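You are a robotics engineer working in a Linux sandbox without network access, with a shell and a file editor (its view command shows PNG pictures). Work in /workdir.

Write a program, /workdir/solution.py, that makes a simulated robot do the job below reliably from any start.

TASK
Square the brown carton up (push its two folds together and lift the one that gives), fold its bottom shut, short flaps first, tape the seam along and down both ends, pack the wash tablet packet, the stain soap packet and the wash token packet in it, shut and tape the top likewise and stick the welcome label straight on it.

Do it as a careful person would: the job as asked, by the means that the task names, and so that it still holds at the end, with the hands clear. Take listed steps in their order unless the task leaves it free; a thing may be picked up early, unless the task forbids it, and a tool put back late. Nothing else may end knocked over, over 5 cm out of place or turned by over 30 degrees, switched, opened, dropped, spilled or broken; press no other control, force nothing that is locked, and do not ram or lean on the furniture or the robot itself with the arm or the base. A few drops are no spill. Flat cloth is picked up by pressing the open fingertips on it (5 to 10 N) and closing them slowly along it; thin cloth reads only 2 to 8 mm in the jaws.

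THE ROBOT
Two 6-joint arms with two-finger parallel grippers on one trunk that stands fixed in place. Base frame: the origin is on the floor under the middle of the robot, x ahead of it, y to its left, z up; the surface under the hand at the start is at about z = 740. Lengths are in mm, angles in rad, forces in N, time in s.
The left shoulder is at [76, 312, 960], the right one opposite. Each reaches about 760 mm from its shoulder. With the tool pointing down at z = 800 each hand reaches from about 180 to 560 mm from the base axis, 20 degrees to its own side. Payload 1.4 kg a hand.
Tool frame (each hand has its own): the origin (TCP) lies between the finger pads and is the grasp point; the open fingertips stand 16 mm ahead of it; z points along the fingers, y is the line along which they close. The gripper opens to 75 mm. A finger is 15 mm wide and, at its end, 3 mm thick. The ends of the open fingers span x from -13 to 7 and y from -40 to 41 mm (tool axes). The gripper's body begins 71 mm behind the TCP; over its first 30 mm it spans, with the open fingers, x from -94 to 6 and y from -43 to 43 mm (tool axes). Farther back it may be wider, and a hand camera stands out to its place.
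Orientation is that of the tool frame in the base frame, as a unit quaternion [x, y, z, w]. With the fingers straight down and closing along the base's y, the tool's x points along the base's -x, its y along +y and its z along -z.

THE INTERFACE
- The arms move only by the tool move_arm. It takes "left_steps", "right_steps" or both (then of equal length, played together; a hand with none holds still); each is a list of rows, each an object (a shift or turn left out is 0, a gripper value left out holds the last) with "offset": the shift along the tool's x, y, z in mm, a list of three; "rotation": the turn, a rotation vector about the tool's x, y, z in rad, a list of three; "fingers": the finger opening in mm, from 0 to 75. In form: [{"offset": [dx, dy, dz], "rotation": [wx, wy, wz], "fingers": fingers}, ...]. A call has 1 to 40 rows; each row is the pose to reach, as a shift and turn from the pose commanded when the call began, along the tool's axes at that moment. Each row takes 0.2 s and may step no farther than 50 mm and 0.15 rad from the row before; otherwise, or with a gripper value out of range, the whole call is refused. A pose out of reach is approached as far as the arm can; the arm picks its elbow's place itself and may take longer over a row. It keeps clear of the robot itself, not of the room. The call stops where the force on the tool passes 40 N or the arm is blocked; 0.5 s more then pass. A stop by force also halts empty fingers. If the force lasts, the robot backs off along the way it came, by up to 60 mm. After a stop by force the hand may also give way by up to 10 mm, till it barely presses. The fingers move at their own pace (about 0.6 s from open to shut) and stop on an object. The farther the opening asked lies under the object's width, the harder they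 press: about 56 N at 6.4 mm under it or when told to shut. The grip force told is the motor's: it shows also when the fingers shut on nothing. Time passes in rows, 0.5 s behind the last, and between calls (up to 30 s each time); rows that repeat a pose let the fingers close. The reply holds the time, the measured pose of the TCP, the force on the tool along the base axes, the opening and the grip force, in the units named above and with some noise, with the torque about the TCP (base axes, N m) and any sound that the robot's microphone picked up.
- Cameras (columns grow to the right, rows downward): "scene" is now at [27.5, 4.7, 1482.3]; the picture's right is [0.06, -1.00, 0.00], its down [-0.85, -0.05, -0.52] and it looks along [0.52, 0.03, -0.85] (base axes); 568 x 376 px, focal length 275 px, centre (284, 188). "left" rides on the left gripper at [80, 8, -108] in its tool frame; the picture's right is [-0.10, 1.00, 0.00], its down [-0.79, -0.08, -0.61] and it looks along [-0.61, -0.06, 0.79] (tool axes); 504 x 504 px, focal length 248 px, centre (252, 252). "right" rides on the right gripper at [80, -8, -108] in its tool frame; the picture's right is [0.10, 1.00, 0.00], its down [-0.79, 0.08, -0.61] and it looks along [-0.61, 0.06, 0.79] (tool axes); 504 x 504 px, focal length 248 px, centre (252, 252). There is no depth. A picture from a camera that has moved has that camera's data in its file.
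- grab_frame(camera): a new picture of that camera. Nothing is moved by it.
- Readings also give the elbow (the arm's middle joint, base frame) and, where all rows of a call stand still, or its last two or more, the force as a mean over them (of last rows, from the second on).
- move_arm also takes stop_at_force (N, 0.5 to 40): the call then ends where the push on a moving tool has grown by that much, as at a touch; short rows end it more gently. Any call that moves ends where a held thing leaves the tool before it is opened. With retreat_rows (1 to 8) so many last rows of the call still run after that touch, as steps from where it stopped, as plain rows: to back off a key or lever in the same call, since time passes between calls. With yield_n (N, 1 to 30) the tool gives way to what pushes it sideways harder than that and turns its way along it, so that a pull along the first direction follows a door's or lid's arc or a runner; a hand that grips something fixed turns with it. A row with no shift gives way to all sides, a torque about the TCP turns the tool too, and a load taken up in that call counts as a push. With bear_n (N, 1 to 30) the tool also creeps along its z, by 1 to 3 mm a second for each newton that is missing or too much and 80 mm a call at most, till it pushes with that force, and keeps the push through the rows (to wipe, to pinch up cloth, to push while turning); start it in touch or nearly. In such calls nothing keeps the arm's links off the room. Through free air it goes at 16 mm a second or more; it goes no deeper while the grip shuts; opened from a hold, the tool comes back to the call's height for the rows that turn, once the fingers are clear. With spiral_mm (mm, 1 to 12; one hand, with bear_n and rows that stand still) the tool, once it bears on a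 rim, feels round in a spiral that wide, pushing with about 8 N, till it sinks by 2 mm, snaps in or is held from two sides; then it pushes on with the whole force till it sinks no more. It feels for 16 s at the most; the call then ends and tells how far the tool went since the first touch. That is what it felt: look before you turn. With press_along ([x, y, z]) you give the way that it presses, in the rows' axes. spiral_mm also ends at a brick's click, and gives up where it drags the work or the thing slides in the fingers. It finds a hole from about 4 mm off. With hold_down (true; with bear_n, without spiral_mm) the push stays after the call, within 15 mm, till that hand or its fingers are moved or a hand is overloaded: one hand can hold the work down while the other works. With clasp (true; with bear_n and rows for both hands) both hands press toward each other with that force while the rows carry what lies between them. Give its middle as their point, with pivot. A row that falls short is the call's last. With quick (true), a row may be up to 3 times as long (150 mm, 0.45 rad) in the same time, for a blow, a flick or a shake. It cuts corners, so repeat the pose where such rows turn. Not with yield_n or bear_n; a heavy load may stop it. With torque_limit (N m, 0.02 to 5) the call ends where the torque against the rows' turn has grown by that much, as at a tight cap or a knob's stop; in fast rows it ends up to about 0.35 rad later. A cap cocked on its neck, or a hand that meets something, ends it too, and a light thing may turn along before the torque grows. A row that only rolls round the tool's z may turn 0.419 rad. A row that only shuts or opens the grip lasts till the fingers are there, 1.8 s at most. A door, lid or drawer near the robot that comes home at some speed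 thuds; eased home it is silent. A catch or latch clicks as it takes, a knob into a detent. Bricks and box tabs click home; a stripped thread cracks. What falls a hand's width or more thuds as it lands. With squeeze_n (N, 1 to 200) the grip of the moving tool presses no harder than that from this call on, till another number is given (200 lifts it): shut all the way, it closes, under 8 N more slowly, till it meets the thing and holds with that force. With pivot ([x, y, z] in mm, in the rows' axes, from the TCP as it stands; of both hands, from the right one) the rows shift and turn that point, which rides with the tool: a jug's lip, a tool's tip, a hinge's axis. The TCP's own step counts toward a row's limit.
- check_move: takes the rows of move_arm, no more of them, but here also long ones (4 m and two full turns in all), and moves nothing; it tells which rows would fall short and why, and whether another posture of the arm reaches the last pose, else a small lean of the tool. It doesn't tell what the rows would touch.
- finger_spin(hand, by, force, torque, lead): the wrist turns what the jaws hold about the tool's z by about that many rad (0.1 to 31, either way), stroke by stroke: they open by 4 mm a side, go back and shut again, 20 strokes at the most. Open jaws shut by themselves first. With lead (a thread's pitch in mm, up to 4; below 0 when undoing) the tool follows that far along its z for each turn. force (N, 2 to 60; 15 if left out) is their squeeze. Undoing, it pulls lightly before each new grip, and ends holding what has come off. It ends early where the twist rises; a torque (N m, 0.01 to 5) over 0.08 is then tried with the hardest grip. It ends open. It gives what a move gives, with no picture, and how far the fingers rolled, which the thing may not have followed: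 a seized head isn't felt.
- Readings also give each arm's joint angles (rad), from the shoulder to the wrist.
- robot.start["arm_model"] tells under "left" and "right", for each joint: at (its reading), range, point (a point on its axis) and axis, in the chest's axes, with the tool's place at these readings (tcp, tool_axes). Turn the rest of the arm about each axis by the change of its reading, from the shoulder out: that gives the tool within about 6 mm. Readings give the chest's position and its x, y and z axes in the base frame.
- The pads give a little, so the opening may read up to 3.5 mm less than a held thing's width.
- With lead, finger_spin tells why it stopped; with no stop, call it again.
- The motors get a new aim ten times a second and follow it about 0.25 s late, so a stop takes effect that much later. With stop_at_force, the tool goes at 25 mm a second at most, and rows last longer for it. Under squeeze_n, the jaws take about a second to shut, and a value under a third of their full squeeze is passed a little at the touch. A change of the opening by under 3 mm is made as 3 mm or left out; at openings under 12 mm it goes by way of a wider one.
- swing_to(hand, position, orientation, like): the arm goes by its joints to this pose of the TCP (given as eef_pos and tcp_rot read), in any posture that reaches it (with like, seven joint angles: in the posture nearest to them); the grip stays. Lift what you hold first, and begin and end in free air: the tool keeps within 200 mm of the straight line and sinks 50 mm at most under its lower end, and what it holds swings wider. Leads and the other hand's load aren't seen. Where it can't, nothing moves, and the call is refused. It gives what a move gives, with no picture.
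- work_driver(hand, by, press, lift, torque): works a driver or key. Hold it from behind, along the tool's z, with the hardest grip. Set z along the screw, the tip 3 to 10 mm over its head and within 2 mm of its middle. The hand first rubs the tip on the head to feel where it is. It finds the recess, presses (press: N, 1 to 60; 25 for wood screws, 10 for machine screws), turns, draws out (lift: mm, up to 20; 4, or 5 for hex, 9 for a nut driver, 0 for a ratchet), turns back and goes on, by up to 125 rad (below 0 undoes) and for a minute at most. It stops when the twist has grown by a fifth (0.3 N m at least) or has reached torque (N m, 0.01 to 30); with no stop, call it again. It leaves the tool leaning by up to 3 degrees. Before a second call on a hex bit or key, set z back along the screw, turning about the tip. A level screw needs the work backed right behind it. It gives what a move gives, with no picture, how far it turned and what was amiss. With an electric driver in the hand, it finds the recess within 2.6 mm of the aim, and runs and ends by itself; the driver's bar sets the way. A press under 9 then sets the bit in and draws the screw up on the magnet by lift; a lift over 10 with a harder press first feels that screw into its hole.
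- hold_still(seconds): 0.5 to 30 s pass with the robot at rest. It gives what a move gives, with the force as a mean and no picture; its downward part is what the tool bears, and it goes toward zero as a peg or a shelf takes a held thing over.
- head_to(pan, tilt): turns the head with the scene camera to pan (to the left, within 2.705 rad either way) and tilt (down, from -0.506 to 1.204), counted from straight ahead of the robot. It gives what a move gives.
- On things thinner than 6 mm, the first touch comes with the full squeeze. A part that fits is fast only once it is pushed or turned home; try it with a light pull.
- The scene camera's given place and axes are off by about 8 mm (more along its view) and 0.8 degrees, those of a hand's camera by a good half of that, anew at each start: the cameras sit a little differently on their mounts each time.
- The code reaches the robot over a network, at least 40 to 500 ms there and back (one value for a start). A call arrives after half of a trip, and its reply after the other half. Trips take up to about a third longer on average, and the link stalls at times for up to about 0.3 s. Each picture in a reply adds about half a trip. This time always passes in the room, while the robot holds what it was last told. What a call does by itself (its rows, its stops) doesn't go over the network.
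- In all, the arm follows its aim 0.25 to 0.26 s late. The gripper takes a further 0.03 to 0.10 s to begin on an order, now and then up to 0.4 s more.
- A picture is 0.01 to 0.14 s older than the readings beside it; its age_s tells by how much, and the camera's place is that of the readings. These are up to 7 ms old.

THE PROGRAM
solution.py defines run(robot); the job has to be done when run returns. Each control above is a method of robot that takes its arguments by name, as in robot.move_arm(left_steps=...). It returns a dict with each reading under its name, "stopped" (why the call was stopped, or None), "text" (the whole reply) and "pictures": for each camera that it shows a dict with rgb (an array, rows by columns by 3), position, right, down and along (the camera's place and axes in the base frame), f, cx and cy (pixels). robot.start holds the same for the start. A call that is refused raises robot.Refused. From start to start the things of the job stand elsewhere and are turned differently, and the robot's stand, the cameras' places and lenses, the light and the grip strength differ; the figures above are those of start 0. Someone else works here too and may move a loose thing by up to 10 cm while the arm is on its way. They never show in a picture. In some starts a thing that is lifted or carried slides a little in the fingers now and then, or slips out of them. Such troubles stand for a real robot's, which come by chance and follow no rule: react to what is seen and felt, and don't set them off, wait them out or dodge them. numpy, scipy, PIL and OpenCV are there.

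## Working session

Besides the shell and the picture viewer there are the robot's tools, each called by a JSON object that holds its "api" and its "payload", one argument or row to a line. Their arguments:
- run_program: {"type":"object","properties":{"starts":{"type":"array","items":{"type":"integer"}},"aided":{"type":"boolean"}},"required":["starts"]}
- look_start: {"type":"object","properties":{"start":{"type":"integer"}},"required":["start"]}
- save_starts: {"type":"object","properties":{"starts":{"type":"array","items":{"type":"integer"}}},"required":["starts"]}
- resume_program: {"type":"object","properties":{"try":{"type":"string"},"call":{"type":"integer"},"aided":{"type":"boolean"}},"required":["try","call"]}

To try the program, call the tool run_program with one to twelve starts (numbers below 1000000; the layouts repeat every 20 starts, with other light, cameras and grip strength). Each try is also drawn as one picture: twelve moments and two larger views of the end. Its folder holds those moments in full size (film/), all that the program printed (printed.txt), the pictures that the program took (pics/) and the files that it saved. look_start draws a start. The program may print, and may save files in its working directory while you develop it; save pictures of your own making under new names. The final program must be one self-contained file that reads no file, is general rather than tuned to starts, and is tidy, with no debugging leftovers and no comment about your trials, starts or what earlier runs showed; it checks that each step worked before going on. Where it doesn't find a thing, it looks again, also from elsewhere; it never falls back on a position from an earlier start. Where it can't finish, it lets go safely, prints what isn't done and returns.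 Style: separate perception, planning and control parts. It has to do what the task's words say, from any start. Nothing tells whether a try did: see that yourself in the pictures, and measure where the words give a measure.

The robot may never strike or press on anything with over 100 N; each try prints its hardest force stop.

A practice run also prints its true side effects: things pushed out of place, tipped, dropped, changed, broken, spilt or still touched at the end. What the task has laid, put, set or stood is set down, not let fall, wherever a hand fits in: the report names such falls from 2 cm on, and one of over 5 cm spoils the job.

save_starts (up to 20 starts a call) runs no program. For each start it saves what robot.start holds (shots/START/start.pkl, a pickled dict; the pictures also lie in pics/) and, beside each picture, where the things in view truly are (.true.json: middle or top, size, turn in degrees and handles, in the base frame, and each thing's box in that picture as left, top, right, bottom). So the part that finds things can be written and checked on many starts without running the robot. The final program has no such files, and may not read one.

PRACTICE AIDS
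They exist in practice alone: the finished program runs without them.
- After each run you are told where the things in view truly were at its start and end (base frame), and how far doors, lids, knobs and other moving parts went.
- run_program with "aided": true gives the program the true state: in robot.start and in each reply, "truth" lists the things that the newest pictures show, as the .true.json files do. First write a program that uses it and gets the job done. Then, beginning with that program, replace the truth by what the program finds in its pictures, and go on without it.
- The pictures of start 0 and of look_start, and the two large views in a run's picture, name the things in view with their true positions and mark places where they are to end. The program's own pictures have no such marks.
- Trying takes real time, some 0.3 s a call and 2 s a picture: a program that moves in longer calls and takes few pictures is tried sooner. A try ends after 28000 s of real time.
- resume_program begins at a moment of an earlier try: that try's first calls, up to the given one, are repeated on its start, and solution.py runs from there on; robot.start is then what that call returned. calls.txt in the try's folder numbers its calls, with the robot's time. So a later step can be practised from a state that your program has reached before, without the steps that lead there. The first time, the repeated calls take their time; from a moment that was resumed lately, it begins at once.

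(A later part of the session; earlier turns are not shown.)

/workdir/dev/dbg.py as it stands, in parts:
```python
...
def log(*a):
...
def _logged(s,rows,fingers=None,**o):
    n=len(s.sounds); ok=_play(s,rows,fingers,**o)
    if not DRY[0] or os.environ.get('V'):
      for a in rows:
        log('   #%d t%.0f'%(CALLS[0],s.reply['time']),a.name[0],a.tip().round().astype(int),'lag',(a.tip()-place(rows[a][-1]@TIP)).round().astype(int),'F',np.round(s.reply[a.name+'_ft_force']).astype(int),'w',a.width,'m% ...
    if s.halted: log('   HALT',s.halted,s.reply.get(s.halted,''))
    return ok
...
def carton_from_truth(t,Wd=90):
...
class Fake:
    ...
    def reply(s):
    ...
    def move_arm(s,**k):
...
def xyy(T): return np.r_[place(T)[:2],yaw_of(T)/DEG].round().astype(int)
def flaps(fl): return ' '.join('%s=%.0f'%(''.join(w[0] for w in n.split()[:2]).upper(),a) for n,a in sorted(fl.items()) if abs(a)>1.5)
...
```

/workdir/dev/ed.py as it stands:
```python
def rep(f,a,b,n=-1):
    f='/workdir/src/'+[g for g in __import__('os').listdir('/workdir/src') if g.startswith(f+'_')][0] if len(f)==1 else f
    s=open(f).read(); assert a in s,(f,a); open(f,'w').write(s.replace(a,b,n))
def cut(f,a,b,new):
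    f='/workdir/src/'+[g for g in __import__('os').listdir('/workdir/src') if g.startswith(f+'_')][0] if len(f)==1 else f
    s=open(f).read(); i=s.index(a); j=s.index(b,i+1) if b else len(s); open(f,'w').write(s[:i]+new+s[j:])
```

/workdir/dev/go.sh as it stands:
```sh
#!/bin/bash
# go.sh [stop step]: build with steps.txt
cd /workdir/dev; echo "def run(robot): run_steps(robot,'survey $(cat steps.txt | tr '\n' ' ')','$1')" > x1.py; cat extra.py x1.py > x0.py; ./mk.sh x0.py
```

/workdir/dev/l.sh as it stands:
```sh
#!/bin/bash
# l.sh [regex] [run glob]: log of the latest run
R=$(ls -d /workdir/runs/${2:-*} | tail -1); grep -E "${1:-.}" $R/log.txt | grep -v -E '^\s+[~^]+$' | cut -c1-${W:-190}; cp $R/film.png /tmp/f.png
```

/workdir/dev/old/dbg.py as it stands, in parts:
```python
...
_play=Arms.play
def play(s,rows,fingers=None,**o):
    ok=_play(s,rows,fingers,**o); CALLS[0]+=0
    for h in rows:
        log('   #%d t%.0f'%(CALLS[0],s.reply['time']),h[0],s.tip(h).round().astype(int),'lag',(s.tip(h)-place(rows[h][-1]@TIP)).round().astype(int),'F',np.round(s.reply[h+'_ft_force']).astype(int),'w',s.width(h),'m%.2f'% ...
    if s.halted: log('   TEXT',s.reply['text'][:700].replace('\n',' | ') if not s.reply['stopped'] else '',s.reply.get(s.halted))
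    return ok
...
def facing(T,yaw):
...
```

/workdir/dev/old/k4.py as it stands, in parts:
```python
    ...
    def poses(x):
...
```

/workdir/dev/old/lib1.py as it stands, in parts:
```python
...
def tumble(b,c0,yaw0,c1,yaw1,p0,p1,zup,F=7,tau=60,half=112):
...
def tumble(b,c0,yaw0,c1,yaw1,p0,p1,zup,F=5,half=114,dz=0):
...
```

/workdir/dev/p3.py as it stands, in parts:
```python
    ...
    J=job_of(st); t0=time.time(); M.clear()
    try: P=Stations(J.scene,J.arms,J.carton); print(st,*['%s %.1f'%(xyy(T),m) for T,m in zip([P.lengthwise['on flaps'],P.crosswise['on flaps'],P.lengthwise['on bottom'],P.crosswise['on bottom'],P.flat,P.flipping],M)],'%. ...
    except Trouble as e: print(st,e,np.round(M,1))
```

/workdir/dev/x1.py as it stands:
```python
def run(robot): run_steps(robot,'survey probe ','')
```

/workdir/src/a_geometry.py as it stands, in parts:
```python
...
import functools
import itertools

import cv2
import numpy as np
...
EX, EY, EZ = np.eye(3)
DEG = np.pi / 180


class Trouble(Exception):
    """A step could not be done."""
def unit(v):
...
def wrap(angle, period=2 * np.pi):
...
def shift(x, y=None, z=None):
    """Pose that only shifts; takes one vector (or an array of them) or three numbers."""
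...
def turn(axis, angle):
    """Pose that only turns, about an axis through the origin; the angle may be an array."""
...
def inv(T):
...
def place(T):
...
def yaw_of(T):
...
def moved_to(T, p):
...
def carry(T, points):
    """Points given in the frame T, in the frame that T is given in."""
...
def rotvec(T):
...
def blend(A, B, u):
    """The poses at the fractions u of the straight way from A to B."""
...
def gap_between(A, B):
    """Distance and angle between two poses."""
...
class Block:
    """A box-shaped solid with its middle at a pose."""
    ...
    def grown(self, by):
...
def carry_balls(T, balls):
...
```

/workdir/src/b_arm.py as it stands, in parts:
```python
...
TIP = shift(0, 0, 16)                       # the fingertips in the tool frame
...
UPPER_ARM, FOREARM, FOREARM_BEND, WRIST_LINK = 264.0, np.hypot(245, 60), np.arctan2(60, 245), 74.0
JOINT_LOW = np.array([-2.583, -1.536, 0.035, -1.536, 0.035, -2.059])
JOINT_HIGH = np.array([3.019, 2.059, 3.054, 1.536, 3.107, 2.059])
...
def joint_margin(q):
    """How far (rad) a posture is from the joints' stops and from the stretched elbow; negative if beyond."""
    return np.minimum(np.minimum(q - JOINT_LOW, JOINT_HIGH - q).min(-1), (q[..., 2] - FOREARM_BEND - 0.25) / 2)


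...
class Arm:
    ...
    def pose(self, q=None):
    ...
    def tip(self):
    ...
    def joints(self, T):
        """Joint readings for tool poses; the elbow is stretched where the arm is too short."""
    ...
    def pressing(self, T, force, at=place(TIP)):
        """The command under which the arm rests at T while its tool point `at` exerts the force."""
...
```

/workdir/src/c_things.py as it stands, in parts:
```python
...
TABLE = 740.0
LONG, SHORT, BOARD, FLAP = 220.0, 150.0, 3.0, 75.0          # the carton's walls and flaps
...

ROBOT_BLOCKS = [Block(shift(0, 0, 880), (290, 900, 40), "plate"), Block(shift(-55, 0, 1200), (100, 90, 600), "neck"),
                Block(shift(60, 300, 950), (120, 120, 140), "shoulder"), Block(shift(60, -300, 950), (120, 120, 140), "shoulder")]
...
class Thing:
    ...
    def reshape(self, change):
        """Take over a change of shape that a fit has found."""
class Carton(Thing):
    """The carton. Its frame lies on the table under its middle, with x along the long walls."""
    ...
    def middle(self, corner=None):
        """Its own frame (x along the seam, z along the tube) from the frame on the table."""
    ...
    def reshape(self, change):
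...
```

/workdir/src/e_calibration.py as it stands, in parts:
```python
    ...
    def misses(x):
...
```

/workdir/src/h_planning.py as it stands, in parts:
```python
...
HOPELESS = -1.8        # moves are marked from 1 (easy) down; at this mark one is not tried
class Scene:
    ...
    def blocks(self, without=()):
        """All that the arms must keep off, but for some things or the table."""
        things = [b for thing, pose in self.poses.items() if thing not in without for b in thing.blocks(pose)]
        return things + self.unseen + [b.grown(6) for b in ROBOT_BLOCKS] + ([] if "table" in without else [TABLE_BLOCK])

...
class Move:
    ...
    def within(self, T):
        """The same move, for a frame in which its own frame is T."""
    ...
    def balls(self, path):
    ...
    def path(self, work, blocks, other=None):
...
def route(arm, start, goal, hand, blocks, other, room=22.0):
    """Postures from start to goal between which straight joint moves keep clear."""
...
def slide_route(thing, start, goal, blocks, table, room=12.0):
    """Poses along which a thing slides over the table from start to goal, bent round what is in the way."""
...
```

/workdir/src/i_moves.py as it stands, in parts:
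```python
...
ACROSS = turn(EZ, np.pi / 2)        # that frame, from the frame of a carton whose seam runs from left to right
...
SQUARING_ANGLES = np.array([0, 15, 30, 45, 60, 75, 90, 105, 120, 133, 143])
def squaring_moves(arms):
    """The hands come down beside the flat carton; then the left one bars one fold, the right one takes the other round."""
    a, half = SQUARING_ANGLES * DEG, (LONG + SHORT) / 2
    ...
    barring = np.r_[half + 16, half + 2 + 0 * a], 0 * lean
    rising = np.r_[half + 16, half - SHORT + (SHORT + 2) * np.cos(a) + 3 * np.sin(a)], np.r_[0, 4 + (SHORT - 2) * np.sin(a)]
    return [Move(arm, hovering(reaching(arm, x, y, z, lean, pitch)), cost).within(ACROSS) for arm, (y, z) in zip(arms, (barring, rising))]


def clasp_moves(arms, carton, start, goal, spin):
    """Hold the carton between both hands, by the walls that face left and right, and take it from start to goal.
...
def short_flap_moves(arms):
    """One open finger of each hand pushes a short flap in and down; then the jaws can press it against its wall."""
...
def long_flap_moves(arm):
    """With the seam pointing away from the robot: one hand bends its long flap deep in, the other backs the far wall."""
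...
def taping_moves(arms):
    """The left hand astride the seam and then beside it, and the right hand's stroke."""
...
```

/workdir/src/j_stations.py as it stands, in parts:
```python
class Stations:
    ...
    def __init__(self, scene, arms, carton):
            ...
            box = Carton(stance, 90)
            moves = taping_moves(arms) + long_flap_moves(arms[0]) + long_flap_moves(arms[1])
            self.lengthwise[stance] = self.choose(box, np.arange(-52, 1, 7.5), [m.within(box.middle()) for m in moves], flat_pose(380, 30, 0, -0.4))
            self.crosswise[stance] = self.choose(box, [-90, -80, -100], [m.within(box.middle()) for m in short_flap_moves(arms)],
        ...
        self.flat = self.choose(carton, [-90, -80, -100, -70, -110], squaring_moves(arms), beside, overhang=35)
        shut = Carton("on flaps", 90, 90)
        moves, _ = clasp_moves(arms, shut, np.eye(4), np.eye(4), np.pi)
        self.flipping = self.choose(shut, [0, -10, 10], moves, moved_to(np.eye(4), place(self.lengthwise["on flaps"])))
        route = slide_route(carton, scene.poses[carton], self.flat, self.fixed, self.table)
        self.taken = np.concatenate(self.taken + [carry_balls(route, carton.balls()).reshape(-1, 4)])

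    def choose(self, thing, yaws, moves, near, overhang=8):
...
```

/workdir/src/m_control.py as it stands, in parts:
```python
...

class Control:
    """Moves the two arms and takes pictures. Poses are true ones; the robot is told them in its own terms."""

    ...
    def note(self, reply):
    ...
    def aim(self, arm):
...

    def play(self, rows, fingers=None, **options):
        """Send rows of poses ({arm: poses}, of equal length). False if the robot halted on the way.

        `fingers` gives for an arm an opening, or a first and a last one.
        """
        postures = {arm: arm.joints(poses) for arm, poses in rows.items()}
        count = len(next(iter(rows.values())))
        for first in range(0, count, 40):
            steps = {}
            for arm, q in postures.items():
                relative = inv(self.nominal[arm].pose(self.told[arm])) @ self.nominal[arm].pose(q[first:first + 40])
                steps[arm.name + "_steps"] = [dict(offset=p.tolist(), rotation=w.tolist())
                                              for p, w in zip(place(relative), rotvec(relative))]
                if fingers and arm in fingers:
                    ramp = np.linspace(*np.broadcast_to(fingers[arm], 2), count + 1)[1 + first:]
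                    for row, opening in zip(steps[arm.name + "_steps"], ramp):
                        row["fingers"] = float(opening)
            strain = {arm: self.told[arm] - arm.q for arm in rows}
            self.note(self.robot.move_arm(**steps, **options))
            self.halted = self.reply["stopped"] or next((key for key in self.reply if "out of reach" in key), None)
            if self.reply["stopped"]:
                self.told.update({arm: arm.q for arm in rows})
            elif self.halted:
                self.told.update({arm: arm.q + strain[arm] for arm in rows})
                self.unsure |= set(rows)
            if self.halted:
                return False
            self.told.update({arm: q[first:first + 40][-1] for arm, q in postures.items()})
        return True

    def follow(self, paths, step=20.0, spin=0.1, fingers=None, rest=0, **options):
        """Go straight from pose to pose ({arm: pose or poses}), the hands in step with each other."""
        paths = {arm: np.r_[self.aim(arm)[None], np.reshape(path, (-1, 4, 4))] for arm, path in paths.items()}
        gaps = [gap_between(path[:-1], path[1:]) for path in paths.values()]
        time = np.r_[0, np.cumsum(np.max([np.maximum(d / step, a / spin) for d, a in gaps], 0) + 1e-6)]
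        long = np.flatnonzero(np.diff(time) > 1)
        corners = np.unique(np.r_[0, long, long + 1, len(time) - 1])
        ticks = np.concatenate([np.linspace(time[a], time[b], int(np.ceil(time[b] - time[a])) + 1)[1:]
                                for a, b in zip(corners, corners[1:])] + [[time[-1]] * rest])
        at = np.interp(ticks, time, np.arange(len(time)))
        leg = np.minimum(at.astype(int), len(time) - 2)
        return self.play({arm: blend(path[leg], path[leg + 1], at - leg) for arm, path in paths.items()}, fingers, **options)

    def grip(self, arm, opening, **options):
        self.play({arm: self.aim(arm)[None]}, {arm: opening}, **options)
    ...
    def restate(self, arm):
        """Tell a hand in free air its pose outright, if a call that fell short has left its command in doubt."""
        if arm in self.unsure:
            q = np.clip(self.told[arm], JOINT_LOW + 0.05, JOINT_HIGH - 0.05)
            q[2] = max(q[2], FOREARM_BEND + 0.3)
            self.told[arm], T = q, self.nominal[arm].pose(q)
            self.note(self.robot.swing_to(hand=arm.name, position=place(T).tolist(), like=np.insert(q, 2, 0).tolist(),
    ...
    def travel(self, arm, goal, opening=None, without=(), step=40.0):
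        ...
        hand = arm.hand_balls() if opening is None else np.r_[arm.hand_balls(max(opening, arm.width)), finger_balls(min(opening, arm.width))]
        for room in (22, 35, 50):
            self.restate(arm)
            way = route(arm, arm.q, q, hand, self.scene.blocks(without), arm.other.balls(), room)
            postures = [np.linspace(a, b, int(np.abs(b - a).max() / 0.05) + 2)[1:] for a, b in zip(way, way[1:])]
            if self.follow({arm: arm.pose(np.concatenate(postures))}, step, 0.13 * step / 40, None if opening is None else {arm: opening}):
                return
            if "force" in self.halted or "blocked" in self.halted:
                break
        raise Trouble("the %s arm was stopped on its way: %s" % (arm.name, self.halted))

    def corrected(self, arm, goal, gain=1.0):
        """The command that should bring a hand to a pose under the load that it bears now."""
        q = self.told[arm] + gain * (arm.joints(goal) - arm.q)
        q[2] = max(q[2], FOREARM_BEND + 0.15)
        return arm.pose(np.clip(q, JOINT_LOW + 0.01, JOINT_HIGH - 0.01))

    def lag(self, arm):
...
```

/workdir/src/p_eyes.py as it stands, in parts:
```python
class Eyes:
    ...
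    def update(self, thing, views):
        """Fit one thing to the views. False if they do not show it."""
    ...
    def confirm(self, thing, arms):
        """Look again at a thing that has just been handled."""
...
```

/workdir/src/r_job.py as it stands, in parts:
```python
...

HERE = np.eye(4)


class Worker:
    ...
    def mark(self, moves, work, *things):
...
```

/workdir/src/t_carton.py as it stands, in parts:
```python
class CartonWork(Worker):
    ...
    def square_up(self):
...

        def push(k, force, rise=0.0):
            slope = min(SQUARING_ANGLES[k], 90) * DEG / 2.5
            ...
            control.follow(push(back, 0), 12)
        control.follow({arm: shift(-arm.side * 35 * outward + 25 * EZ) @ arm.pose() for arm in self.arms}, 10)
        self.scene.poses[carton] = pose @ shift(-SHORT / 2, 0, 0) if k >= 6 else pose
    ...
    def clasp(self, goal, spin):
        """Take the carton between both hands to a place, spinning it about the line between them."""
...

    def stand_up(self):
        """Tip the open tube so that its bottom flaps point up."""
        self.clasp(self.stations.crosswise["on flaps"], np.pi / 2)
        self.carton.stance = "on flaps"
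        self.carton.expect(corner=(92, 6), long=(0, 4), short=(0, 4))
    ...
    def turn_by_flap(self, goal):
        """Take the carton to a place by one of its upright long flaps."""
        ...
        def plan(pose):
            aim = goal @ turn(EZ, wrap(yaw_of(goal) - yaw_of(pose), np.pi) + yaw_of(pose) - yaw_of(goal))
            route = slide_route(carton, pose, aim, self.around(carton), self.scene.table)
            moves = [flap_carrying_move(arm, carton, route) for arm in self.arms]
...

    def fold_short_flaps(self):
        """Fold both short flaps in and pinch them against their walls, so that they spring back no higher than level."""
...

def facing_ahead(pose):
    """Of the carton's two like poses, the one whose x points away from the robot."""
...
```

```bash
cd /workdir/dev; python3 - <<'E'
from ed import *
cut('c','ROBOT_BLOCKS = ','TABLE_BLOCK','''ROBOT_BLOCKS = [Block(shift(0, 0, 725), (310, 870, 250), "trunk"), Block(shift(-55, 0, 1150), (100, 90, 700), "neck"),
                Block(shift(55, 300, 925), (100, 100, 160), "shoulder"), Block(shift(55, -300, 925), (100, 100, 160), "shoulder")]
''')
rep('h','b.grown(6)','b.grown(8)')
rep('b','''    """How far (rad) a posture is from the joints' stops and from the stretched elbow; negative if beyond."""
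    return np.minimum(np.minimum(q - JOINT_LOW, JOINT_HIGH - q).min(-1), (q[..., 2] - FOREARM_BEND - 0.25) / 2)
''','''    """How far (rad) a posture is from the joints' stops, from stretching the elbow and from folding the hand to the arm."""
    return np.min([np.minimum(q - JOINT_LOW, JOINT_HIGH - q).min(-1), (q[..., 2] - FOREARM_BEND - 0.25) / 2,
                   3.7 - q[..., 2] - q[..., 3]], 0)


def within_limits(q, margin=0.02):
    q = np.clip(q, JOINT_LOW + margin, JOINT_HIGH - margin)
    q[..., 2] = np.maximum(q[..., 2], FOREARM_BEND + 0.15 + 3 * margin)
    return q
''')
rep('a','import itertools\n','import itertools\nimport re\n')
cut('m','    def play(','    def follow(','''    def play(self, rows, fingers=None, **options):
        """Send rows of poses ({arm: poses}, of equal length). Returns how many were done before any halt.

        `fingers` gives for an arm an opening, or a first and a last one.
        """
        postures = {arm: within_limits(arm.joints(poses)) for arm, poses in rows.items()}
        count = len(next(iter(rows.values())))
        for first in range(0, count, 40):
            steps = {}
            for arm, q in postures.items():
                relative = inv(self.nominal[arm].pose(self.told[arm])) @ self.nominal[arm].pose(q[first:first + 40])
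                steps[arm.name + "_steps"] = [dict(offset=p.tolist(), rotation=w.tolist())
                                              for p, w in zip(place(relative), rotvec(relative))]
                if fingers and arm in fingers:
                    ramp = np.linspace(*np.broadcast_to(fingers[arm], 2), count + 1)[1 + first:]
                    for row, opening in zip(steps[arm.name + "_steps"], ramp):
                        row["fingers"] = float(opening)
            strain = {arm: self.told[arm] - arm.q for arm in rows}
            try:
                self.note(self.robot.move_arm(**steps, **options))
            except self.robot.Refused as refusal:
                raise Trouble("a move was refused: %s" % refusal) from None
            self.halted = self.reply["stopped"] or next(("%s: %s" % item for item in self.reply.items() if "out of reach" in item[0]), None)
            if self.reply["stopped"]:
                self.told.update({arm: arm.q for arm in rows})
            elif self.halted:
                self.told.update({arm: arm.q + strain[arm] for arm in rows})
                self.unsure |= set(rows)
            if self.halted:
                return first + int(re.findall(r"row (\\d+)", self.halted + " row 1")[0]) - 1
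            self.told.update({arm: q[first:first + 40][-1] for arm, q in postures.items()})
        return count

''')
cut('m','    def follow(','    def grip(','''    def follow(self, paths, step=20.0, spin=0.1, fingers=None, rest=0, **options):
        """Go straight from pose to pose ({arm: pose or poses}), the hands in step with each other."""
        for _ in range(4):
            rows = in_rows({arm: np.r_[self.aim(arm)[None], np.reshape(path, (-1, 4, 4))] for arm, path in paths.items()}, step, spin, rest)
            done = self.play(rows, fingers, **options)
            if not self.halted or "stop_at_force" in options:
                return
            if "left the tool" not in self.halted or any(len(arm.load) for arm in paths):
                break
            paths = {arm: poses[done:] for arm, poses in rows.items()}      # empty fingers that brush card can seem to lose it
        raise Trouble("a move ended early: " + self.halted)

''')
rep('m','''class Control:''','''def in_rows(paths, step, spin, rest):
    """Cut paths of equal length into rows no longer than a step and a spin; the last pose is repeated `rest` times."""
    gaps = [gap_between(path[:-1], path[1:]) for path in paths.values()]
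    time = np.r_[0, np.cumsum(np.max([np.maximum(d / step, a / spin) for d, a in gaps], 0) + 1e-6)]
    long = np.flatnonzero(np.diff(time) > 1)
    corners = np.unique(np.r_[0, long, long + 1, len(time) - 1])
    ticks = np.concatenate([np.linspace(time[a], time[b], int(np.ceil(time[b] - time[a])) + 1)[1:]
                            for a, b in zip(corners, corners[1:])] + [[time[-1]] * rest])
    at = np.interp(ticks, time, np.arange(len(time)))
    leg = np.minimum(at.astype(int), len(time) - 2)
    return {arm: blend(path[leg], path[leg + 1], at - leg) for arm, path in paths.items()}


class Control:''')
rep('m','''            q = np.clip(self.told[arm], JOINT_LOW + 0.05, JOINT_HIGH - 0.05)
            q[2] = max(q[2], FOREARM_BEND + 0.3)
''','''            q = within_limits(self.told[arm], 0.05)
''')
cut('m','        for room in (22, 35, 50):','    def corrected(','''        for room in (22, 35, 50):
            self.restate(arm)
            way = route(arm, arm.q, q, hand, self.scene.blocks(without), arm.other.balls(), room)
            postures = [np.linspace(a, b, int(np.abs(b - a).max() / 0.05) + 2)[1:] for a, b in zip(way, way[1:])]
            try:
                return self.follow({arm: arm.pose(np.concatenate(postures))}, step, 0.13 * step / 40, None if opening is None else {arm: opening})
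            except Trouble:
                if room == 50 or "out of reach" not in (self.halted or ""):
                    raise

''')
rep('m','''        q = self.told[arm] + gain * (arm.joints(goal) - arm.q)
        q[2] = max(q[2], FOREARM_BEND + 0.15)
        return arm.pose(np.clip(q, JOINT_LOW + 0.01, JOINT_HIGH - 0.01))
''','''        return arm.pose(within_limits(self.told[arm] + gain * (arm.joints(goal) - arm.q)))
''')
rep('dbg.py',"log('   HALT',s.halted,s.reply.get(s.halted,''))","log('   HALT',s.halted)")
rep('dbg.py',"'m%.2f'%joint_margin(a.q),s.halted or '',","'m%.2f'%joint_margin(a.q),")
E
: > extra.py; (timeout 550 python3 p3.py 0 1 2 3 4 12 > /tmp/o1 2>&1 &  timeout 550 python3 p3.py 5 6 7 8 9 > /tmp/o2 2>&1; wait; cat /tmp/o1 /tmp/o2)
```

```text
0 [386  15 -22] 0.9 [326   0 -90] 0.3 [398  15 -37] 0.7 [398  15 -90] 1.0 [350 -75 -90] 1.0 [386  15   0] 0.8 6s
1 [386  15 -22] 0.9 [326   0 -90] 0.3 [398  15 -37] 0.6 [398  15 -90] 1.0 [326  30 -90] 0.9 [374  15   0] 0.8 7s
2 [386  15 -22] 0.9 [326   0 -90] 0.3 [398  15 -37] 0.7 [398  15 -90] 1.0 [326 -75 -90] 1.0 [374  15   0] 0.8 7s
3 [386  15 -22] 0.9 [326   0 -90] 0.3 [398  15 -37] 0.7 [398  15 -90] 1.0 [326 150 -90] 0.7 [458 135  10] 0.5 19s
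4 [386  15 -22] 0.9 [326   0 -90] 0.3 [398  15 -37] 0.7 [398  15 -90] 1.0 [326 -75 -90] 1.0 [386  15   0] 0.8 8s
12 [386  30 -22] 0.8 [314   0 -90] 0.1 [386 -15 -44] 0.5 [386 -15 -90] 1.0 [326  45 -90] 0.8 [362  30   0] 0.7 7s
5 [386  15 -22] 0.9 [326   0 -90] 0.3 [398  15 -37] 0.7 [398  15 -90] 1.0 [326 105 -90] 0.8 [362  75   0] 0.7 12s
6 [386  15 -22] 0.9 [326   0 -90] 0.3 [398  15 -37] 0.7 [398  15 -90] 1.0 [326 135 -90] 0.7 [422  90  10] 0.6 19s
7 [386  15 -22] 0.9 [326   0 -90] 0.3 [398  15 -37] 0.7 [398  15 -90] 1.0 [326 -75 -90] 1.0 [386  15   0] 0.8 8s
8 [434  15 -22] 0.8 [374   0 -90] 0.2 [458 105 -22] 0.7 [398  60 -90] 0.9 [398 -15 -90] 0.9 [434  15   0] 0.8 4s
9 [386  15 -22] 0.9 [326   0 -90] 0.3 [398  15 -37] 0.7 [398  15 -90] 1.0 [326 -75 -90] 1.0 [386  15   0] 0.8 8s
```

```bash
cd /workdir/dev; python3 - <<'E'
from ed import *
rep('j','''        shut = Carton("on flaps", 90, 90)
        moves, _ = clasp_moves(arms, shut, np.eye(4), np.eye(4), np.pi)
        self.flipping = self.choose(shut, [0, -10, 10], moves, moved_to(np.eye(4), place(self.lengthwise["on flaps"])))
''','''        tube, shut = Carton("lying", 85), Carton("on flaps", 90, 90)
        moves, swept = clasp_moves(arms, tube, inv(ACROSS), inv(ACROSS), np.pi / 2)
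        self.tipping = self.choose(tube, [-90, -80, -100], [m.within(ACROSS) for m in moves], self.flat @ shift(-SHORT / 2, 0, 0), 25)
        self.taken.append(carry_balls(self.tipping @ ACROSS, swept))
        moves, swept = clasp_moves(arms, shut, HERE, HERE, np.pi)
        self.flipping = self.choose(shut, [0, -10, 10], moves, moved_to(HERE, place(self.lengthwise["on flaps"])))
        self.taken.append(carry_balls(self.flipping, swept))
''')
rep('r','HERE = np.eye(4)\n\n','')
rep('a','DEG = np.pi / 180\n','DEG = np.pi / 180\nHERE = np.eye(4)\n')
rep('t','''    def stand_up(self):
        """Tip the open tube so that its bottom flaps point up."""
        self.clasp(self.stations.crosswise["on flaps"], np.pi / 2)
''','''    def tumble(self, spin, station, goal):
        """Spin the carton between both hands and set it down at a goal or, if that is hard, at the station for spinning."""
        carton = self.carton
        for least in (0.3, 0, -0.6, HOPELESS):
            pose = self.scene.poses[carton]
            for aim in (nearest_like(goal, pose), nearest_like(station, pose)):
                if self.mark(clasp_moves(self.arms, carton, pose, aim, spin)[0], HERE, carton) > least:
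                    return self.clasp(aim, spin)
            if np.greater(gap_between(pose, aim), (15, 0.1)).any():
                self.clasp(aim, 0)
                self.eyes.confirm(carton, self.arms)
        raise Trouble("the carton cannot be turned over")

    def stand_up(self):
        """Tip the open tube so that its bottom flaps point up."""
        self.tumble(np.pi / 2, self.stations.tipping, self.stations.crosswise["on flaps"])
''')
rep('t','''            aim = goal @ turn(EZ, wrap(yaw_of(goal) - yaw_of(pose), np.pi) + yaw_of(pose) - yaw_of(goal))
            route = slide_route(carton, pose, aim, ''','''            route = slide_route(carton, pose, nearest_like(goal, pose), ''')
rep('t','''def facing_ahead(''','''def nearest_like(goal, pose):
    """Of the carton's two like poses at a goal, the one that is turned least from a pose."""
    return goal if goal[:2, 0] @ pose[:2, 0] > 0 else goal @ turn(EZ, np.pi)


def facing_ahead(''')
rep('t','''    def fold_short_flaps(self):''','''    def bring(self, goal, moves, facing):
        """See to it that the standing carton is near a station and that some moves can be done on it."""
        carton = self.carton
        for _ in range(4):
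            pose = self.scene.poses[carton]
            distance, angle = gap_between(pose, nearest_like(goal, pose))
            if distance < 40 and angle < 0.15 and (self.mark(moves, facing(pose) @ carton.middle(), carton)
                                                   > self.mark(moves, goal @ carton.middle(), carton) - 0.25):
                return
            self.turn_by_flap(goal)

    def crosswise(self):
        self.bring(self.stations.crosswise[self.carton.stance], short_flap_moves(self.arms), facing_right)

    def lengthwise(self):
        self.bring(self.stations.lengthwise[self.carton.stance], closing_moves(self.arms), facing_ahead)

    def fold_short_flaps(self):''')
rep('j','''            moves = taping_moves(arms) + long_flap_moves(arms[0]) + long_flap_moves(arms[1])
''','''            moves = closing_moves(arms)
''')
open('../src/i_moves.py','a').write('''def closing_moves(arms):
    return taping_moves(arms) + long_flap_moves(arms[0]) + long_flap_moves(arms[1])


''')
rep('p3.py','P.flat,P.flipping','P.flat,P.tipping,P.flipping')
E
cat > steps.txt <<'E'
plan clear_packets slide_flat square_up stand_up crosswise fold_short_flaps lengthwise fold_long_flap,job.left fold_long_flap,job.right
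E
(timeout 550 python3 p3.py 0 1 2 3 4 12 > /tmp/o1 2>&1 &  timeout 550 python3 p3.py 5 6 7 8 9 > /tmp/o2 2>&1; wait; cat /tmp/o1 /tmp/o2 | sed 's/^\([0-9]*\) .*\(\[.*\[.*\[.*\)$/\1 \2/'); ./go.sh stand_up
```

```text
0 [350 -75 -90] 1.0 [362 -45 -90] 0.8 [386  15   0] 0.8 10s
1 [326  30 -90] 0.9 [362 105 -80] 0.8 [374  15   0] 0.8 11s
2 [326 -75 -90] 1.0 [326  45 -90] 0.8 [374  15   0] 0.8 10s
3 [326 150 -90] 0.7 [362 105 -80] 0.6 [458 135  10] 0.5 23s
4 [326 -75 -90] 1.0 [326  45 -90] 0.8 [386  15   0] 0.8 13s
12 [326  45 -90] 0.8 [350  60 -90] 0.8 [362  30   0] 0.7 10s
5 [326 105 -90] 0.8 [362 105 -80] 0.7 [362  75   0] 0.7 15s
6 [326 135 -90] 0.7 [362 105 -80] 0.7 [422  90  10] 0.6 24s
7 [326 -75 -90] 1.0 [326  45 -90] 0.8 [386  15   0] 0.8 14s
8 [398 -15 -90] 0.9 [410  45 -90] 0.8 [434  15   0] 0.8 6s
9 [326 -75 -90] 1.0 [326  45 -90] 0.8 [386  15   0] 0.8 12s
```

{"api": "resume_program", "payload": {
  "try": "056_start12",
  "call": 49,
  "aided": true
}}

```text
start 12: the program ran to its end; ended at 259 s after 81 calls; force stops 0; side effects: none; picture: runs/061_start12/film.png
truly, at the start (base frame, mm): brown carton middle [425.0, 180.0, 742.0], turned -101.0 degrees; wash tablet packet middle [461.0, 400.0, 758.0], turned -92.0 degrees; brown carton inside top [381.0, 189.0, 818.0], turned -101.0 degrees; stain soap packet middle [345.0, 424.0, 755.0], turned 143.0 degrees; wash token packet middle [207.0, 299.0, 755.0], turned 116.0 degrees; welcome label middle [547.0, -224.0, 815.0], turned -82.0 degrees; brown carton back bottom flap middle [308.0, 50.0, 751.0], turned to 0.0 degrees (shut 90.0, open 0.0); brown carton left bottom flap middle [348.0, 231.0, 748.0], turned to 0.0 degrees (shut 90.0, open 0.0); brown carton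 back wall middle [395.0, 33.0, 751.0], turned to 178.0 degrees (shut 90.0, open 0.0); brown carton front bottom flap middle [338.0, 197.0, 742.0], turned to 0.0 degrees (shut 90.0, open 0.0); brown carton left wall middle [432.0, 214.0, 748.0], turned to 2.0 degrees (shut 90.0, open 0.0); brown carton back top flap middle [482.0, 15.0, 751.0], turned to 0.0 degrees (shut 90.0, open 0.0); brown carton left top flap middle [515.0, 197.0, 748.0], turned to 0.0 degrees (shut 90.0, open 0.0); brown carton front top flap middle [512.0, 162.0, 742.0], turned to 0.0 degrees (shut 90.0, open 0.0); leaflet middle [676.0, 176.0, 873.0], turned -105.0 degrees
truly, at the end (base frame, mm): brown carton middle [321.0, 102.0, 742.0], turned -88.0 degrees; wash tablet packet middle [446.0, 517.0, 758.0], turned -92.0 degrees; brown carton inside top [276.0, 101.0, 818.0], turned -88.0 degrees; stain soap packet middle [345.0, 424.0, 755.0], turned 143.0 degrees; wash token packet middle [247.0, 421.0, 755.0], turned 116.0 degrees; welcome label middle [547.0, -224.0, 815.0], turned -82.0 degrees; red tape gun middle [428.0, -401.0, 769.0], turned 7.0 degrees; label feeder middle [573.0, -220.0, 777.0], turned -82.0 degrees
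truly, parts that move: brown carton back bottom flap turns from 90 (shut) to 0 (open) degrees: 0 at the start, 0 to 0 on the way, 0 at the end; brown carton left bottom flap turns from 90 (shut) to 0 (open) degrees: 0 at the start, 0 to 0 on the way, 0 at the end; brown carton back wall turns from 90 (shut) to 0 (open) degrees: 178 at the start, 178 to 178 on the way, 178 at the end; brown carton front bottom flap turns from 90 (shut) to 0 (open) degrees: 0 at the start, 0 to 0 on the way, 0 at the end; brown carton left wall turns from 90 (shut) to 0 (open) degrees: 2 at the start, 2 to 2 on the way, 2 at the end; brown carton back top flap turns from 90 (shut) to 0 (open) degrees: 0 at the start, 0 to 0 on the way, 0 at the end; brown carton left top flap turns from 90 (shut) to 0 (open) degrees: 0 at the start, 0 to 0 on the way, 0 at the end; brown carton front top flap turns from 90 (shut) to 0 (open) degrees: 0 at the start, 0 to 0 on the way, 0 at the end
```

```bash
cd /workdir/dev; ./l.sh | sed -n '/STEP slide_flat/,$p'
```

```text
STEP slide_flat
   #80 t192 l [436 257 798] lag [ 0  1 -2] F [ 2  0 -1] w 30.0 m0.67
   #81 t196 r [378 -38 800] lag [-2  1  0] F [-2 -2  1] w 0.0 m0.53
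SEE #84 carton 1.94 [ 407  108 -101] [2 0 0 0 0] err [-3.3  1.7  0.2] z747 W2 
   #85 t199 l [437 256 752] lag [1 1 2] F [0 0 1] w 0.3 m0.70
   #85 t199 r [378 -38 753] lag [0 1 3] F [1 0 1] w 0.0 m0.56
   #86 t203 l [311 195 747] lag [15 -2  5] F [2 1 5] w 0.3 m0.71
   #86 t203 r [ 318 -111  747] lag [24 20 10] F [4 4 5] w 0.0 m0.78
   #87 t205 l [309 196 795] lag [-2  1 -3] F [ 1 -1 -2] w 0.3 m0.77
   #87 t205 r [ 314 -111  795] lag [-3  0 -2] F [-2 -2 -1] w 0.0 m0.76
SEE #90 carton 1.77 [322  51 -89] [2 0 0 0 0] err [-3.1  2.3  0.4] z747 W2 
CK slide_flat 91
   cpu 3
STEP square_up
   #92 t209 l [318 253 800] lag [0 1 0] F [ 1 -1  0] w 0.3 m0.84
   #93 t211 r [ 327 -150  801] lag [0 0 1] F [-2 -1  1] w 0.0 m0.82
SEE #96 carton 1.72 [325  47 -89] [2 0 0 0 0] err [-0.5 -1.7  0.4] z746 W2 
   #97 t215 l [321 250 741] lag [1 2 1] F [-2  1  3] w 0.3 m0.85
   #97 t215 r [ 330 -154  741] lag [0 0 1] F [0 0 0] w 0.0 m0.83
   #98 t216 l [323 250 740] lag [ 1 -3  7] F [1 2 5] w 0.0 m0.85
   #98 t216 r [ 329 -158  735] lag [1 2 3] F [ 0 -1  3] w 0.0 m0.83
   #99 t216 r [ 327 -155  738] lag [-1  1 -1] F [-1  1  0] w 0.0 m0.83
   #100 t217 r [ 328 -155  740] lag [-2  0 -3] F [ 0  1 -1] w 0.0 m0.82
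   #101 t218 r [ 330 -154  743] lag [-1  0 -3] F [2 1 0] w 0.0 m0.82
   #102 t219 l [325 243 740] lag [4 6 5] F [2 6 3] w 0.3 m0.85
   #102 t219 r [ 327 -141  744] lag [-2 -1 -1] F [0 0 0] w 0.0 m0.82
   #103 t220 l [319 232 742] lag [ 2 13 -5] F [-1  4  2] w 0.0 m0.83
   #103 t220 r [ 328 -135  748] lag [  0 -13  -9] F [-2 -4  0] w 0.0 m0.80
   #104 t221 l [315 214 749] lag [ 1  4 -3] F [ 2  1 -1] w 0.3 m0.75
   #104 t221 r [ 324 -117  767] lag [-3 -3 -5] F [-1  0 -1] w 0.0 m0.72
   #105 t222 l [312 200 759] lag [ 1  1 -1] F [-1  1  0] w 0.3 m0.68
   #105 t222 r [ 325 -106  782] lag [ 0 -2 -3] F [ 3  0 -1] w 0.0 m0.66
   #106 t223 l [312 201 758] lag [1 0 0] F [1 0 0] w 0.3 m0.68
   #106 t223 r [ 325 -104  796] lag [ 0  0 -1] F [ 0  0 -2] w 0.0 m0.68
   #107 t225 l [316 214 748] lag [ 0 -2  0] F [ 0  0 -1] w 0.3 m0.74
   #107 t225 r [ 325 -104  819] lag [-1  0 -3] F [ 0  0 -1] w 0.0 m0.76
   #108 t226 l [317 220 745] lag [-1 -2  1] F [ 0 -1  0] w 0.3 m0.77
   #108 t226 r [326 -87 845] lag [-1  0 -3] F [ 1  0 -1] w 0.0 m0.79
   #109 t228 l [318 226 742] lag [0 0 0] F [0 0 0] w 0.3 m0.74
   #109 t228 r [326 -62 864] lag [ 0 -2 -4] F [ 1  0 -2] w 0.0 m0.77
   #110 t229 l [317 227 742] lag [-1  0  0] F [-1 -1  1] w 0.3 m0.69
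   #110 t229 r [325 -27 877] lag [ 0 -2 -4] F [-1  0  0] w 0.0 m0.76
   #111 t231 l [317 227 742] lag [-1  0  0] F [-2 -2  1] w 0.3 m0.64
   #111 t231 r [324   9 883] lag [ 0 -2  0] F [-1 -1  0] w 0.0 m0.75
   #112 t232 l [318 227 742] lag [-1 -1  1] F [-1  0  1] w 0.3 m0.59
   #112 t232 r [323  48 878] lag [ 0 -2  2] F [-1 -1  1] w 0.0 m0.75
   #113 t234 l [318 227 742] lag [-1 -1  1] F [ 0 -1  1] w 0.3 m0.59
   #113 t234 r [321  86 862] lag [-1 -1  1] F [-2 -3  2] w 0.0 m0.73
   #114 t236 l [318 227 742] lag [-1 -1  1] F [ 0 -2  1] w 0.3 m0.59
   #114 t236 r [320 114 843] lag [-1 -2  2] F [-2  0  1] w 0.0 m0.71
   #115 t237 l [318 227 742] lag [-1 -1  1] F [-1 -2  2] w 0.3 m0.59
   #115 t237 r [320 132 824] lag [ 0 -2  1] F [-1 -1  0] w 0.0 m0.68
   #116 t238 l [318 230 742] lag [-3 -7  8] F [ 0 -1  1] w 0.0 m0.60
   #116 t238 r [324 115 845] lag [ 0  2 -3] F [ 2  2 -2] w 0.0 m0.70
   #117 t240 l [318 230 742] lag [-3 -8  8] F [-1 -2  2] w 0.0 m0.59
   #117 t240 r [324  87 865] lag [ 0  2 -2] F [ 2  2 -2] w 0.0 m0.73
   #118 t241 l [318 230 742] lag [-3 -8  8] F [-1  0  2] w 0.0 m0.59
   #118 t241 r [325  50 880] lag [ 0  2 -2] F [ 2  2 -1] w 0.0 m0.74
   #119 t242 l [318 231 741] lag [-3 -6  7] F [0 1 3] w 0.0 m0.64
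   #119 t242 r [326  10 885] lag [ 0  1 -2] F [1 1 0] w 0.0 m0.74
   #120 t244 l [319 231 741] lag [-3 -6  7] F [ 0 -1  1] w 0.0 m0.70
   #120 t244 r [327 -29 880] lag [ 0  2 -1] F [1 1 0] w 0.0 m0.76
   #121 t245 l [316 264 765] lag [-2 -2 -1] F [-1 -2 -1] w 0.3 m0.73
   #121 t245 r [326 -64 901] lag [-1  0 -4] F [-1  0 -1] w 0.0 m0.73
   #122 t248 r [ 345 -296 1053] lag [ 2  0 -3] F [1 1 0] w 0.0 m0.36
   #123 t250 l [ 367  293 1058] lag [ 0  1 -3] F [2 2 1] w 0.3 m0.46
SEE #126 carton 0.00 LOST [82  0  0  0  0] err [323  28 -88] z746 W2 
   #127 t254 l [ 400  423 1102] lag [-2  2 -2] F [2 0 2] w 0.3 m0.53
   #128 t256 r [ 376 -427 1094] lag [-2  0 -3] F [-2  0 -4] w 0.0 m0.50
SEE #129 carton 1.74 [ 283    2 -179] [76  0  0  0  0]
CK square_up 130
   cpu 3
STEP stand_up
FAIL stand_up   File "solution.py", line 1700, in <lambda>
    paths = self.approach(carton, lambda pose: self.ways(clasp_moves(self.arms, carton, pose, goal, spin)[0], HERE, carton))
  File "solution.py", line 1544, in ways
    return {move.arm: move.path(work, self.around(*things)) for move in moves}
  File "solution.py", line 920, in path
    raise Trouble("the %s hand has no posture for the step" % self.arm.name)
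<run_path>.Trouble: the left hand has no posture for the step
```

```bash
cd /workdir/runs; grep -l "hr=7.5" */solution.py; R=$(grep -l "hr=7.5" */solution.py | head -1 | xargs dirname); grep -v TRUTH $R/printed.txt | sed -n '11,48p' | cut -c1-200
```

```text
011_start14/solution.py
016_start15/solution.py
017_start9/solution.py
019_start8/solution.py
020_start8/solution.py
```

```bash
cd /workdir/runs; for R in 011_start14 016_start15 019_start8; do echo == $R; cat $R/log.txt $R/printed.txt 2>/dev/null | grep -v TRUTH | grep -B12 -A14 -m1 "^RES [0-9.]*$" | cut -c1-170; done
```

```text
== 011_start14
  t 25.3 l [339  61 757] err [ 4 -2  5] F [1 1 3] w 0.0 
  t 25.3 r [ 362 -224  899] err [ 0 -1 -1] F [-1  0  0] w 0.0 
RES 75 0 W 71.7 F [-1.2, -0.5, -0.3] [1.3, 1.1, 2.6] [354.0, -56.0, 743.0] 0
  t 27.0 l [339  62 757] err [ 4 -2  5] F [1 1 3] w 0.0 
  t 27.0 r [ 364 -258  887] err [0 1 1] F [2 0 0] w 0.0 
RES 60 0 W 30.8 F [2.0, -0.4, -0.4] [1.2, 1.4, 3.3] [355.0, -56.0, 742.0] 0
  t 28.7 l [339  62 757] err [ 4 -2  5] F [1 1 3] w 0.0 
  t 28.7 r [ 366 -287  864] err [-1  3  2] F [-2  0  0] w 0.0 
RES 45 0 W 30.8 F [-2.4, 0.4, 0.3] [0.8, 1.2, 2.9] [355.0, -56.0, 742.0] 0
  t 30.4 l [338  62 757] err [ 4 -2  5] F [2 2 2] w 0.0 
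  t 30.4 r [ 367 -311  833] err [-2  2  1] F [0 1 0] w 0.0 
RES 30 0 W 30.8 F [-0.3, 0.6, 0.0] [1.8, 1.9, 2.1] [355.0, -56.0, 742.0] 0
RES 30.8
  t 38.4 l [340  56 765] err [ 4 -6 14] F [-1  1  7] w 0.0 
  t 38.4 r [ 366 -285  860] err [ 1 -1 -4] F [-3  1  0] w 0.0 
RES 45 2 W 30.2 F [-3.3, 0.9, -0.4] [-0.8, 0.9, 7.2] [356.0, -66.0, 747.0] 3
  t 40.1 l [340  56 765] err [ 4 -5 14] F [-1  1  7] w 0.0 
  t 40.1 r [ 365 -255  885] err [ 2 -1 -1] F [ 2 -1 -1] w 0.0 
RES 60 2 W 30.2 F [1.7, -0.6, -0.7] [-1.0, 0.7, 7.2] [356.0, -66.0, 747.0] 3
  t 42.0 l [340  54 767] err [ 3 -3 12] F [-2  2  7] w 0.0 
  t 42.0 r [ 358 -218  898] err [-1 -3 -2] F [-2  1  0] w 0.0 
RES 75 4 W 30.1 F [-2.0, 0.6, -0.3] [-1.7, 2.3, 7.0] [357.0, -67.0, 748.0] 3
  t 43.8 l [340  54 767] err [ 3 -3 12] F [-2  2  7] w 0.0 
  t 43.8 r [ 355 -179  901] err [-1 -1 -3] F [ 1  0 -1] w 0.0 
RES 90 4 W 30.1 F [0.6, 0.1, -1.1] [-1.6, 1.8, 6.8] [357.0, -67.0, 748.0] 3
  t 45.3 l [340  55 765] err [ 3 -3 10] F [-1  1  7] w 0.0 
  t 45.3 r [ 355 -153  900] err [ 1 -1  0] F [2 0 1] w 0.0 
== 016_start15
  t 2.5 l [443 105 885] err [-2  0  3] F [-6  0  0] w 0.0 
  t 2.5 r [ 445 -314  883] err [0 1 1] F [1 0 0] w 0.0 
  t 4.0 l [446 106 775] err [0 0 3] F [-4  0  1] w 0.0 
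  t 4.0 r [ 448 -313  798] err [ 3  2 25] F [-4  0  9] w 0.0 
  t 4.8 l [444 104 756] err [-1 -1  9] F [-2  3  5] w 0.0 
  t 4.8 r [ 449 -310  797] err [ 4  5 50] F [-7 -1 16] w 0.0 
  t 5.8 l [444 104 757] err [-1  1  2] F [0 0 0] w 0.0 
  t 5.8 r [ 444 -312  803] err [-1  3 -2] F [ 5 -2  0] w 0.0 
  t 6.6 l [444  92 757] err [-1  2  2] F [-2  0  0] w 0.0 
  t 6.6 r [ 446 -297  805] err [ 1  1 -1] F [ 3 -1 -1] w 0.0 
  t 7.6 l [442  73 765] err [-1  2 -2] F [-2  1  0] w 0.0 
  t 7.6 r [ 442 -280  816] err [ 1 -2  1] F [ 3 -1 -1] w 0.0 
RES 2.0
  t 8.6 l [442  65 769] err [ 0  1 -3] F [ 1 -1  0] w 0.0 
  t 8.6 r [ 439 -271  824] err [-1 -1 -4] F [2 0 1] w 0.0 
RES 2.0
  t 9.7 l [439  51 777] err [-1  2 -3] F [0 0 0] w 0.0 
  t 9.7 r [ 437 -256  836] err [ 0 -1 -2] F [-4  1  0] w 0.0 
RES 2.0
  t 10.7 l [435  38 785] err [-1  3 -4] F [0 0 0] w 0.0 
  t 10.7 r [ 436 -243  845] err [ 2 -3 -1] F [ 0  0 -1] w 0.0 
RES 2.0
  t 12.3 l [440  61 768] err [ 0 -2  3] F [0 0 0] w 0.0 
  t 12.3 r [ 438 -262  849] err [-1  1 -2] F [ 3 -1 -1] w 0.0 
RES 15 9 W 2.0 F [3.0, -0.9, -1.2] [-0.5, 0.0, -0.4] [444.0, -50.0, 742.0]
  t 13.5 l [441  69 765] err [ 0 -5  5] F [ 2 -1 -1] w 0.0 
  t 13.5 r [ 441 -267  866] err [-1  1 -3] F [ 0  0 -1] w 0.0 
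== 019_start8
```

```bash
cd /workdir/dev; python3 - <<'E'
from ed import *
rep('dbg.py','''    if s.halted: log(''','''      T,W,fl=carton_from_truth(s.robot.truth,STATE.get('W',2)); STATE['W']=W
      if T is not None:
        m='      box %s z%.0f tilt%.0f W%.0f %s'%(xyy(T),T[2,3],np.degrees(np.arccos(min(1,np.abs(T[2,:3]).max()))),W,flaps(fl))
        if m!=STATE.get('m'): log(m)
        STATE['m']=m
    if s.halted: log(''')
open('../src/m_control.py','a').write('''class Contact:
    """Leads a tool point from pose to pose while it bears on something, and learns what the stiffness model misses."""

    def __init__(self, arm, point=place(TIP), weight=0.0, weight_at=np.zeros(3)):
        self.arm, self.point, self.weight, self.weight_at = arm, point, weight, weight_at
        self.trim, self.goal, self.normal = np.zeros(6), None, None

    def at(self):
        return carry(self.arm.pose(), self.point)

    def command(self, goal, force=np.zeros(3)):
        arm, q = self.arm, self.arm.joints(goal)
        self.goal, self.normal = goal, unit(force + 1e-9) * np.any(force)
        return arm.pose(q + arm.strain(q, force, self.point) + arm.strain(q, self.weight * EZ, self.weight_at) + self.trim)

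    def learn(self, gain=0.6):
        """Trim the next commands by what the last one has missed, except in the direction of the force."""
        along = self.normal * ((self.at() - carry(self.goal, self.point)) @ self.normal)
        self.trim = np.clip(self.trim + gain * (self.arm.joints(shift(along) @ self.goal) - self.arm.q), -0.12, 0.12)


''')
cut('t','''        def push(k, force, rise=0.0):''','''        control.follow({arm: shift(-arm.side''','''        lifting = Contact(right)

        def push(k, force, rise=0.0, step=8.0):
            slope = min(SQUARING_ANGLES[k], 90) * DEG / 2.5
            inward = -np.cos(slope) * outward - np.sin(slope) * EZ
            control.follow({left: left.pressing(paths[left][2 + k], 0.7 * force * outward - 4 * EZ),
                            right: lifting.command(shift(0, 0, rise) @ paths[right][2 + k], force * inward)}, step)
            lifting.learn(0.6 if k < 3 else 0.2)

        def radius():
            return np.hypot((right.tip() - hinge) @ outward, right.tip()[2] - TABLE)

        for force, rise in ((0, 0), (4, 0), (8, 0), (11, 4), (13, 12), (14, 22)):
            push(0, force, rise)
        for k, force in enumerate([12, 7, 5] + [4] * (len(SQUARING_ANGLES) - 4), 1):
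            push(k, force)
            if k < 4 and radius() < SHORT - 12:
                break
        for back in range(k - 1, 4, -1):
            push(back, 0, step=12)
''')
rep('i','np.r_[0, 4 + (SHORT - 2) * np.sin(a)]','np.r_[0, 2 + (SHORT - 2) * np.sin(a)]')
E
./go.sh stand_up
```

```text
(no output)
```

{"api": "resume_program", "payload": {
  "try": "061_start12",
  "call": 91,
  "aided": true
}}

```text
start 12: the program crashed; ended at 207 s after 0 calls; force stops 0; side effects: none; picture: runs/062_start12/film.png
truly, at the start (base frame, mm): brown carton middle [425.0, 180.0, 742.0], turned -101.0 degrees; wash tablet packet middle [461.0, 400.0, 758.0], turned -92.0 degrees; brown carton inside top [381.0, 189.0, 818.0], turned -101.0 degrees; stain soap packet middle [345.0, 424.0, 755.0], turned 143.0 degrees; wash token packet middle [207.0, 299.0, 755.0], turned 116.0 degrees; welcome label middle [547.0, -224.0, 815.0], turned -82.0 degrees; brown carton back bottom flap middle [308.0, 50.0, 751.0], turned to 0.0 degrees (shut 90.0, open 0.0); brown carton left bottom flap middle [348.0, 231.0, 748.0], turned to 0.0 degrees (shut 90.0, open 0.0); brown carton back wall middle [395.0, 33.0, 751.0], turned to 178.0 degrees (shut 90.0, open 0.0); brown carton front bottom flap middle [338.0, 197.0, 742.0], turned to 0.0 degrees (shut 90.0, open 0.0); brown carton left wall middle [432.0, 214.0, 748.0], turned to 2.0 degrees (shut 90.0, open 0.0); brown carton back top flap middle [482.0, 15.0, 751.0], turned to 0.0 degrees (shut 90.0, open 0.0); brown carton left top flap middle [515.0, 197.0, 748.0], turned to 0.0 degrees (shut 90.0, open 0.0); brown carton front top flap middle [512.0, 162.0, 742.0], turned to 0.0 degrees (shut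 90.0, open 0.0); leaflet middle [676.0, 176.0, 873.0], turned -105.0 degrees
truly, at the end (base frame, mm): wash tablet packet middle [447.0, 509.0, 758.0], turned -92.0 degrees; brown carton inside top [279.0, 124.0, 818.0], turned -88.0 degrees; stain soap packet middle [345.0, 424.0, 755.0], turned 143.0 degrees; wash token packet middle [247.0, 421.0, 755.0], turned 116.0 degrees; welcome label middle [547.0, -224.0, 815.0], turned -82.0 degrees; brown carton left wall middle [323.0, 160.0, 748.0], turned to 2.0 degrees (shut 90.0, open 0.0); brown carton left bottom flap middle [238.0, 158.0, 748.0], turned to 0.0 degrees (shut 90.0, open 0.0); brown carton back wall middle [328.0, -25.0, 751.0], turned to 178.0 degrees (shut 90.0, open 0.0); brown carton left top flap middle [408.0, 162.0, 748.0], turned to 0.0 degrees (shut 90.0, open 0.0); brown carton front bottom flap middle [235.0, 122.0, 742.0], turned to 0.0 degrees (shut 90.0, open 0.0); brown carton back bottom flap middle [239.0, -27.0, 751.0], turned to 0.0 degrees (shut 90.0, open 0.0); brown carton front top flap middle [413.0, 127.0, 742.0], turned to 0.0 degrees (shut 90.0, open 0.0); brown carton back top flap middle [417.0, -23.0, 751.0], turned to 0.0 degrees (shut 90.0, open 0.0); label feeder middle [573.0, -220.0, 777.0], turned -82.0 degrees; red tape gun middle [428.0, -401.0, 769.0], turned 7.0 degrees; leaflet middle [676.0, 176.0, 873.0], turned -105.0 degrees
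truly, parts that move: brown carton back bottom flap turns from 90 (shut) to 0 (open) degrees: 0 at the start, 0 to 0 on the way, 0 at the end; brown carton left bottom flap turns from 90 (shut) to 0 (open) degrees: 0 at the start, 0 to 0 on the way, 0 at the end; brown carton back wall turns from 90 (shut) to 0 (open) degrees: 178 at the start, 178 to 178 on the way, 178 at the end; brown carton front bottom flap turns from 90 (shut) to 0 (open) degrees: 0 at the start, 0 to 0 on the way, 0 at the end; brown carton left wall turns from 90 (shut) to 0 (open) degrees: 2 at the start, 2 to 2 on the way, 2 at the end; brown carton back top flap turns from 90 (shut) to 0 (open) degrees: 0 at the start, 0 to 0 on the way, 0 at the end; brown carton left top flap turns from 90 (shut) to 0 (open) degrees: 0 at the start, 0 to 0 on the way, 0 at the end; brown carton front top flap turns from 90 (shut) to 0 (open) degrees: 0 at the start, 0 to 0 on the way, 0 at the end
Traceback (most recent call last):
  File "solution.py", line 1998, in run
    def run(robot): run_steps(robot,'survey plan clear_packets slide_flat square_up stand_up crosswise fold_short_flaps lengthwise fold_long_flap,job.left fold_long_flap,job.right ','stand_up')
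                    ~~~~~~~~~^^^^^^^^^^^^^^^^^^^^^^^^^^^^^^^^^^^^^^^^^^^^^^^^^^^^^^^^^^^^^^^^^^^^^^^^^^^^^^^^^^^^^^^^^^^^^^^^^^^^^^^^^^^^^^^^^^^^^^^^^^^^^^^^^^^^^^^^^^^^^^^^^^^^^^^^^^^^^^^^^^^^
  File "solution.py", line 1989, in run_steps
    job,done=begin(robot); steps=steps.split()
             ~~~~~^^^^^^^
  File "solution.py", line 1987, in begin
    raise Exception('no checkpoint')
Exception: no checkpoint
```

```bash
cd /workdir/dev; ./l.sh
```

```text
grep: /workdir/runs/062_start12/log.txt: No such file or directory
```

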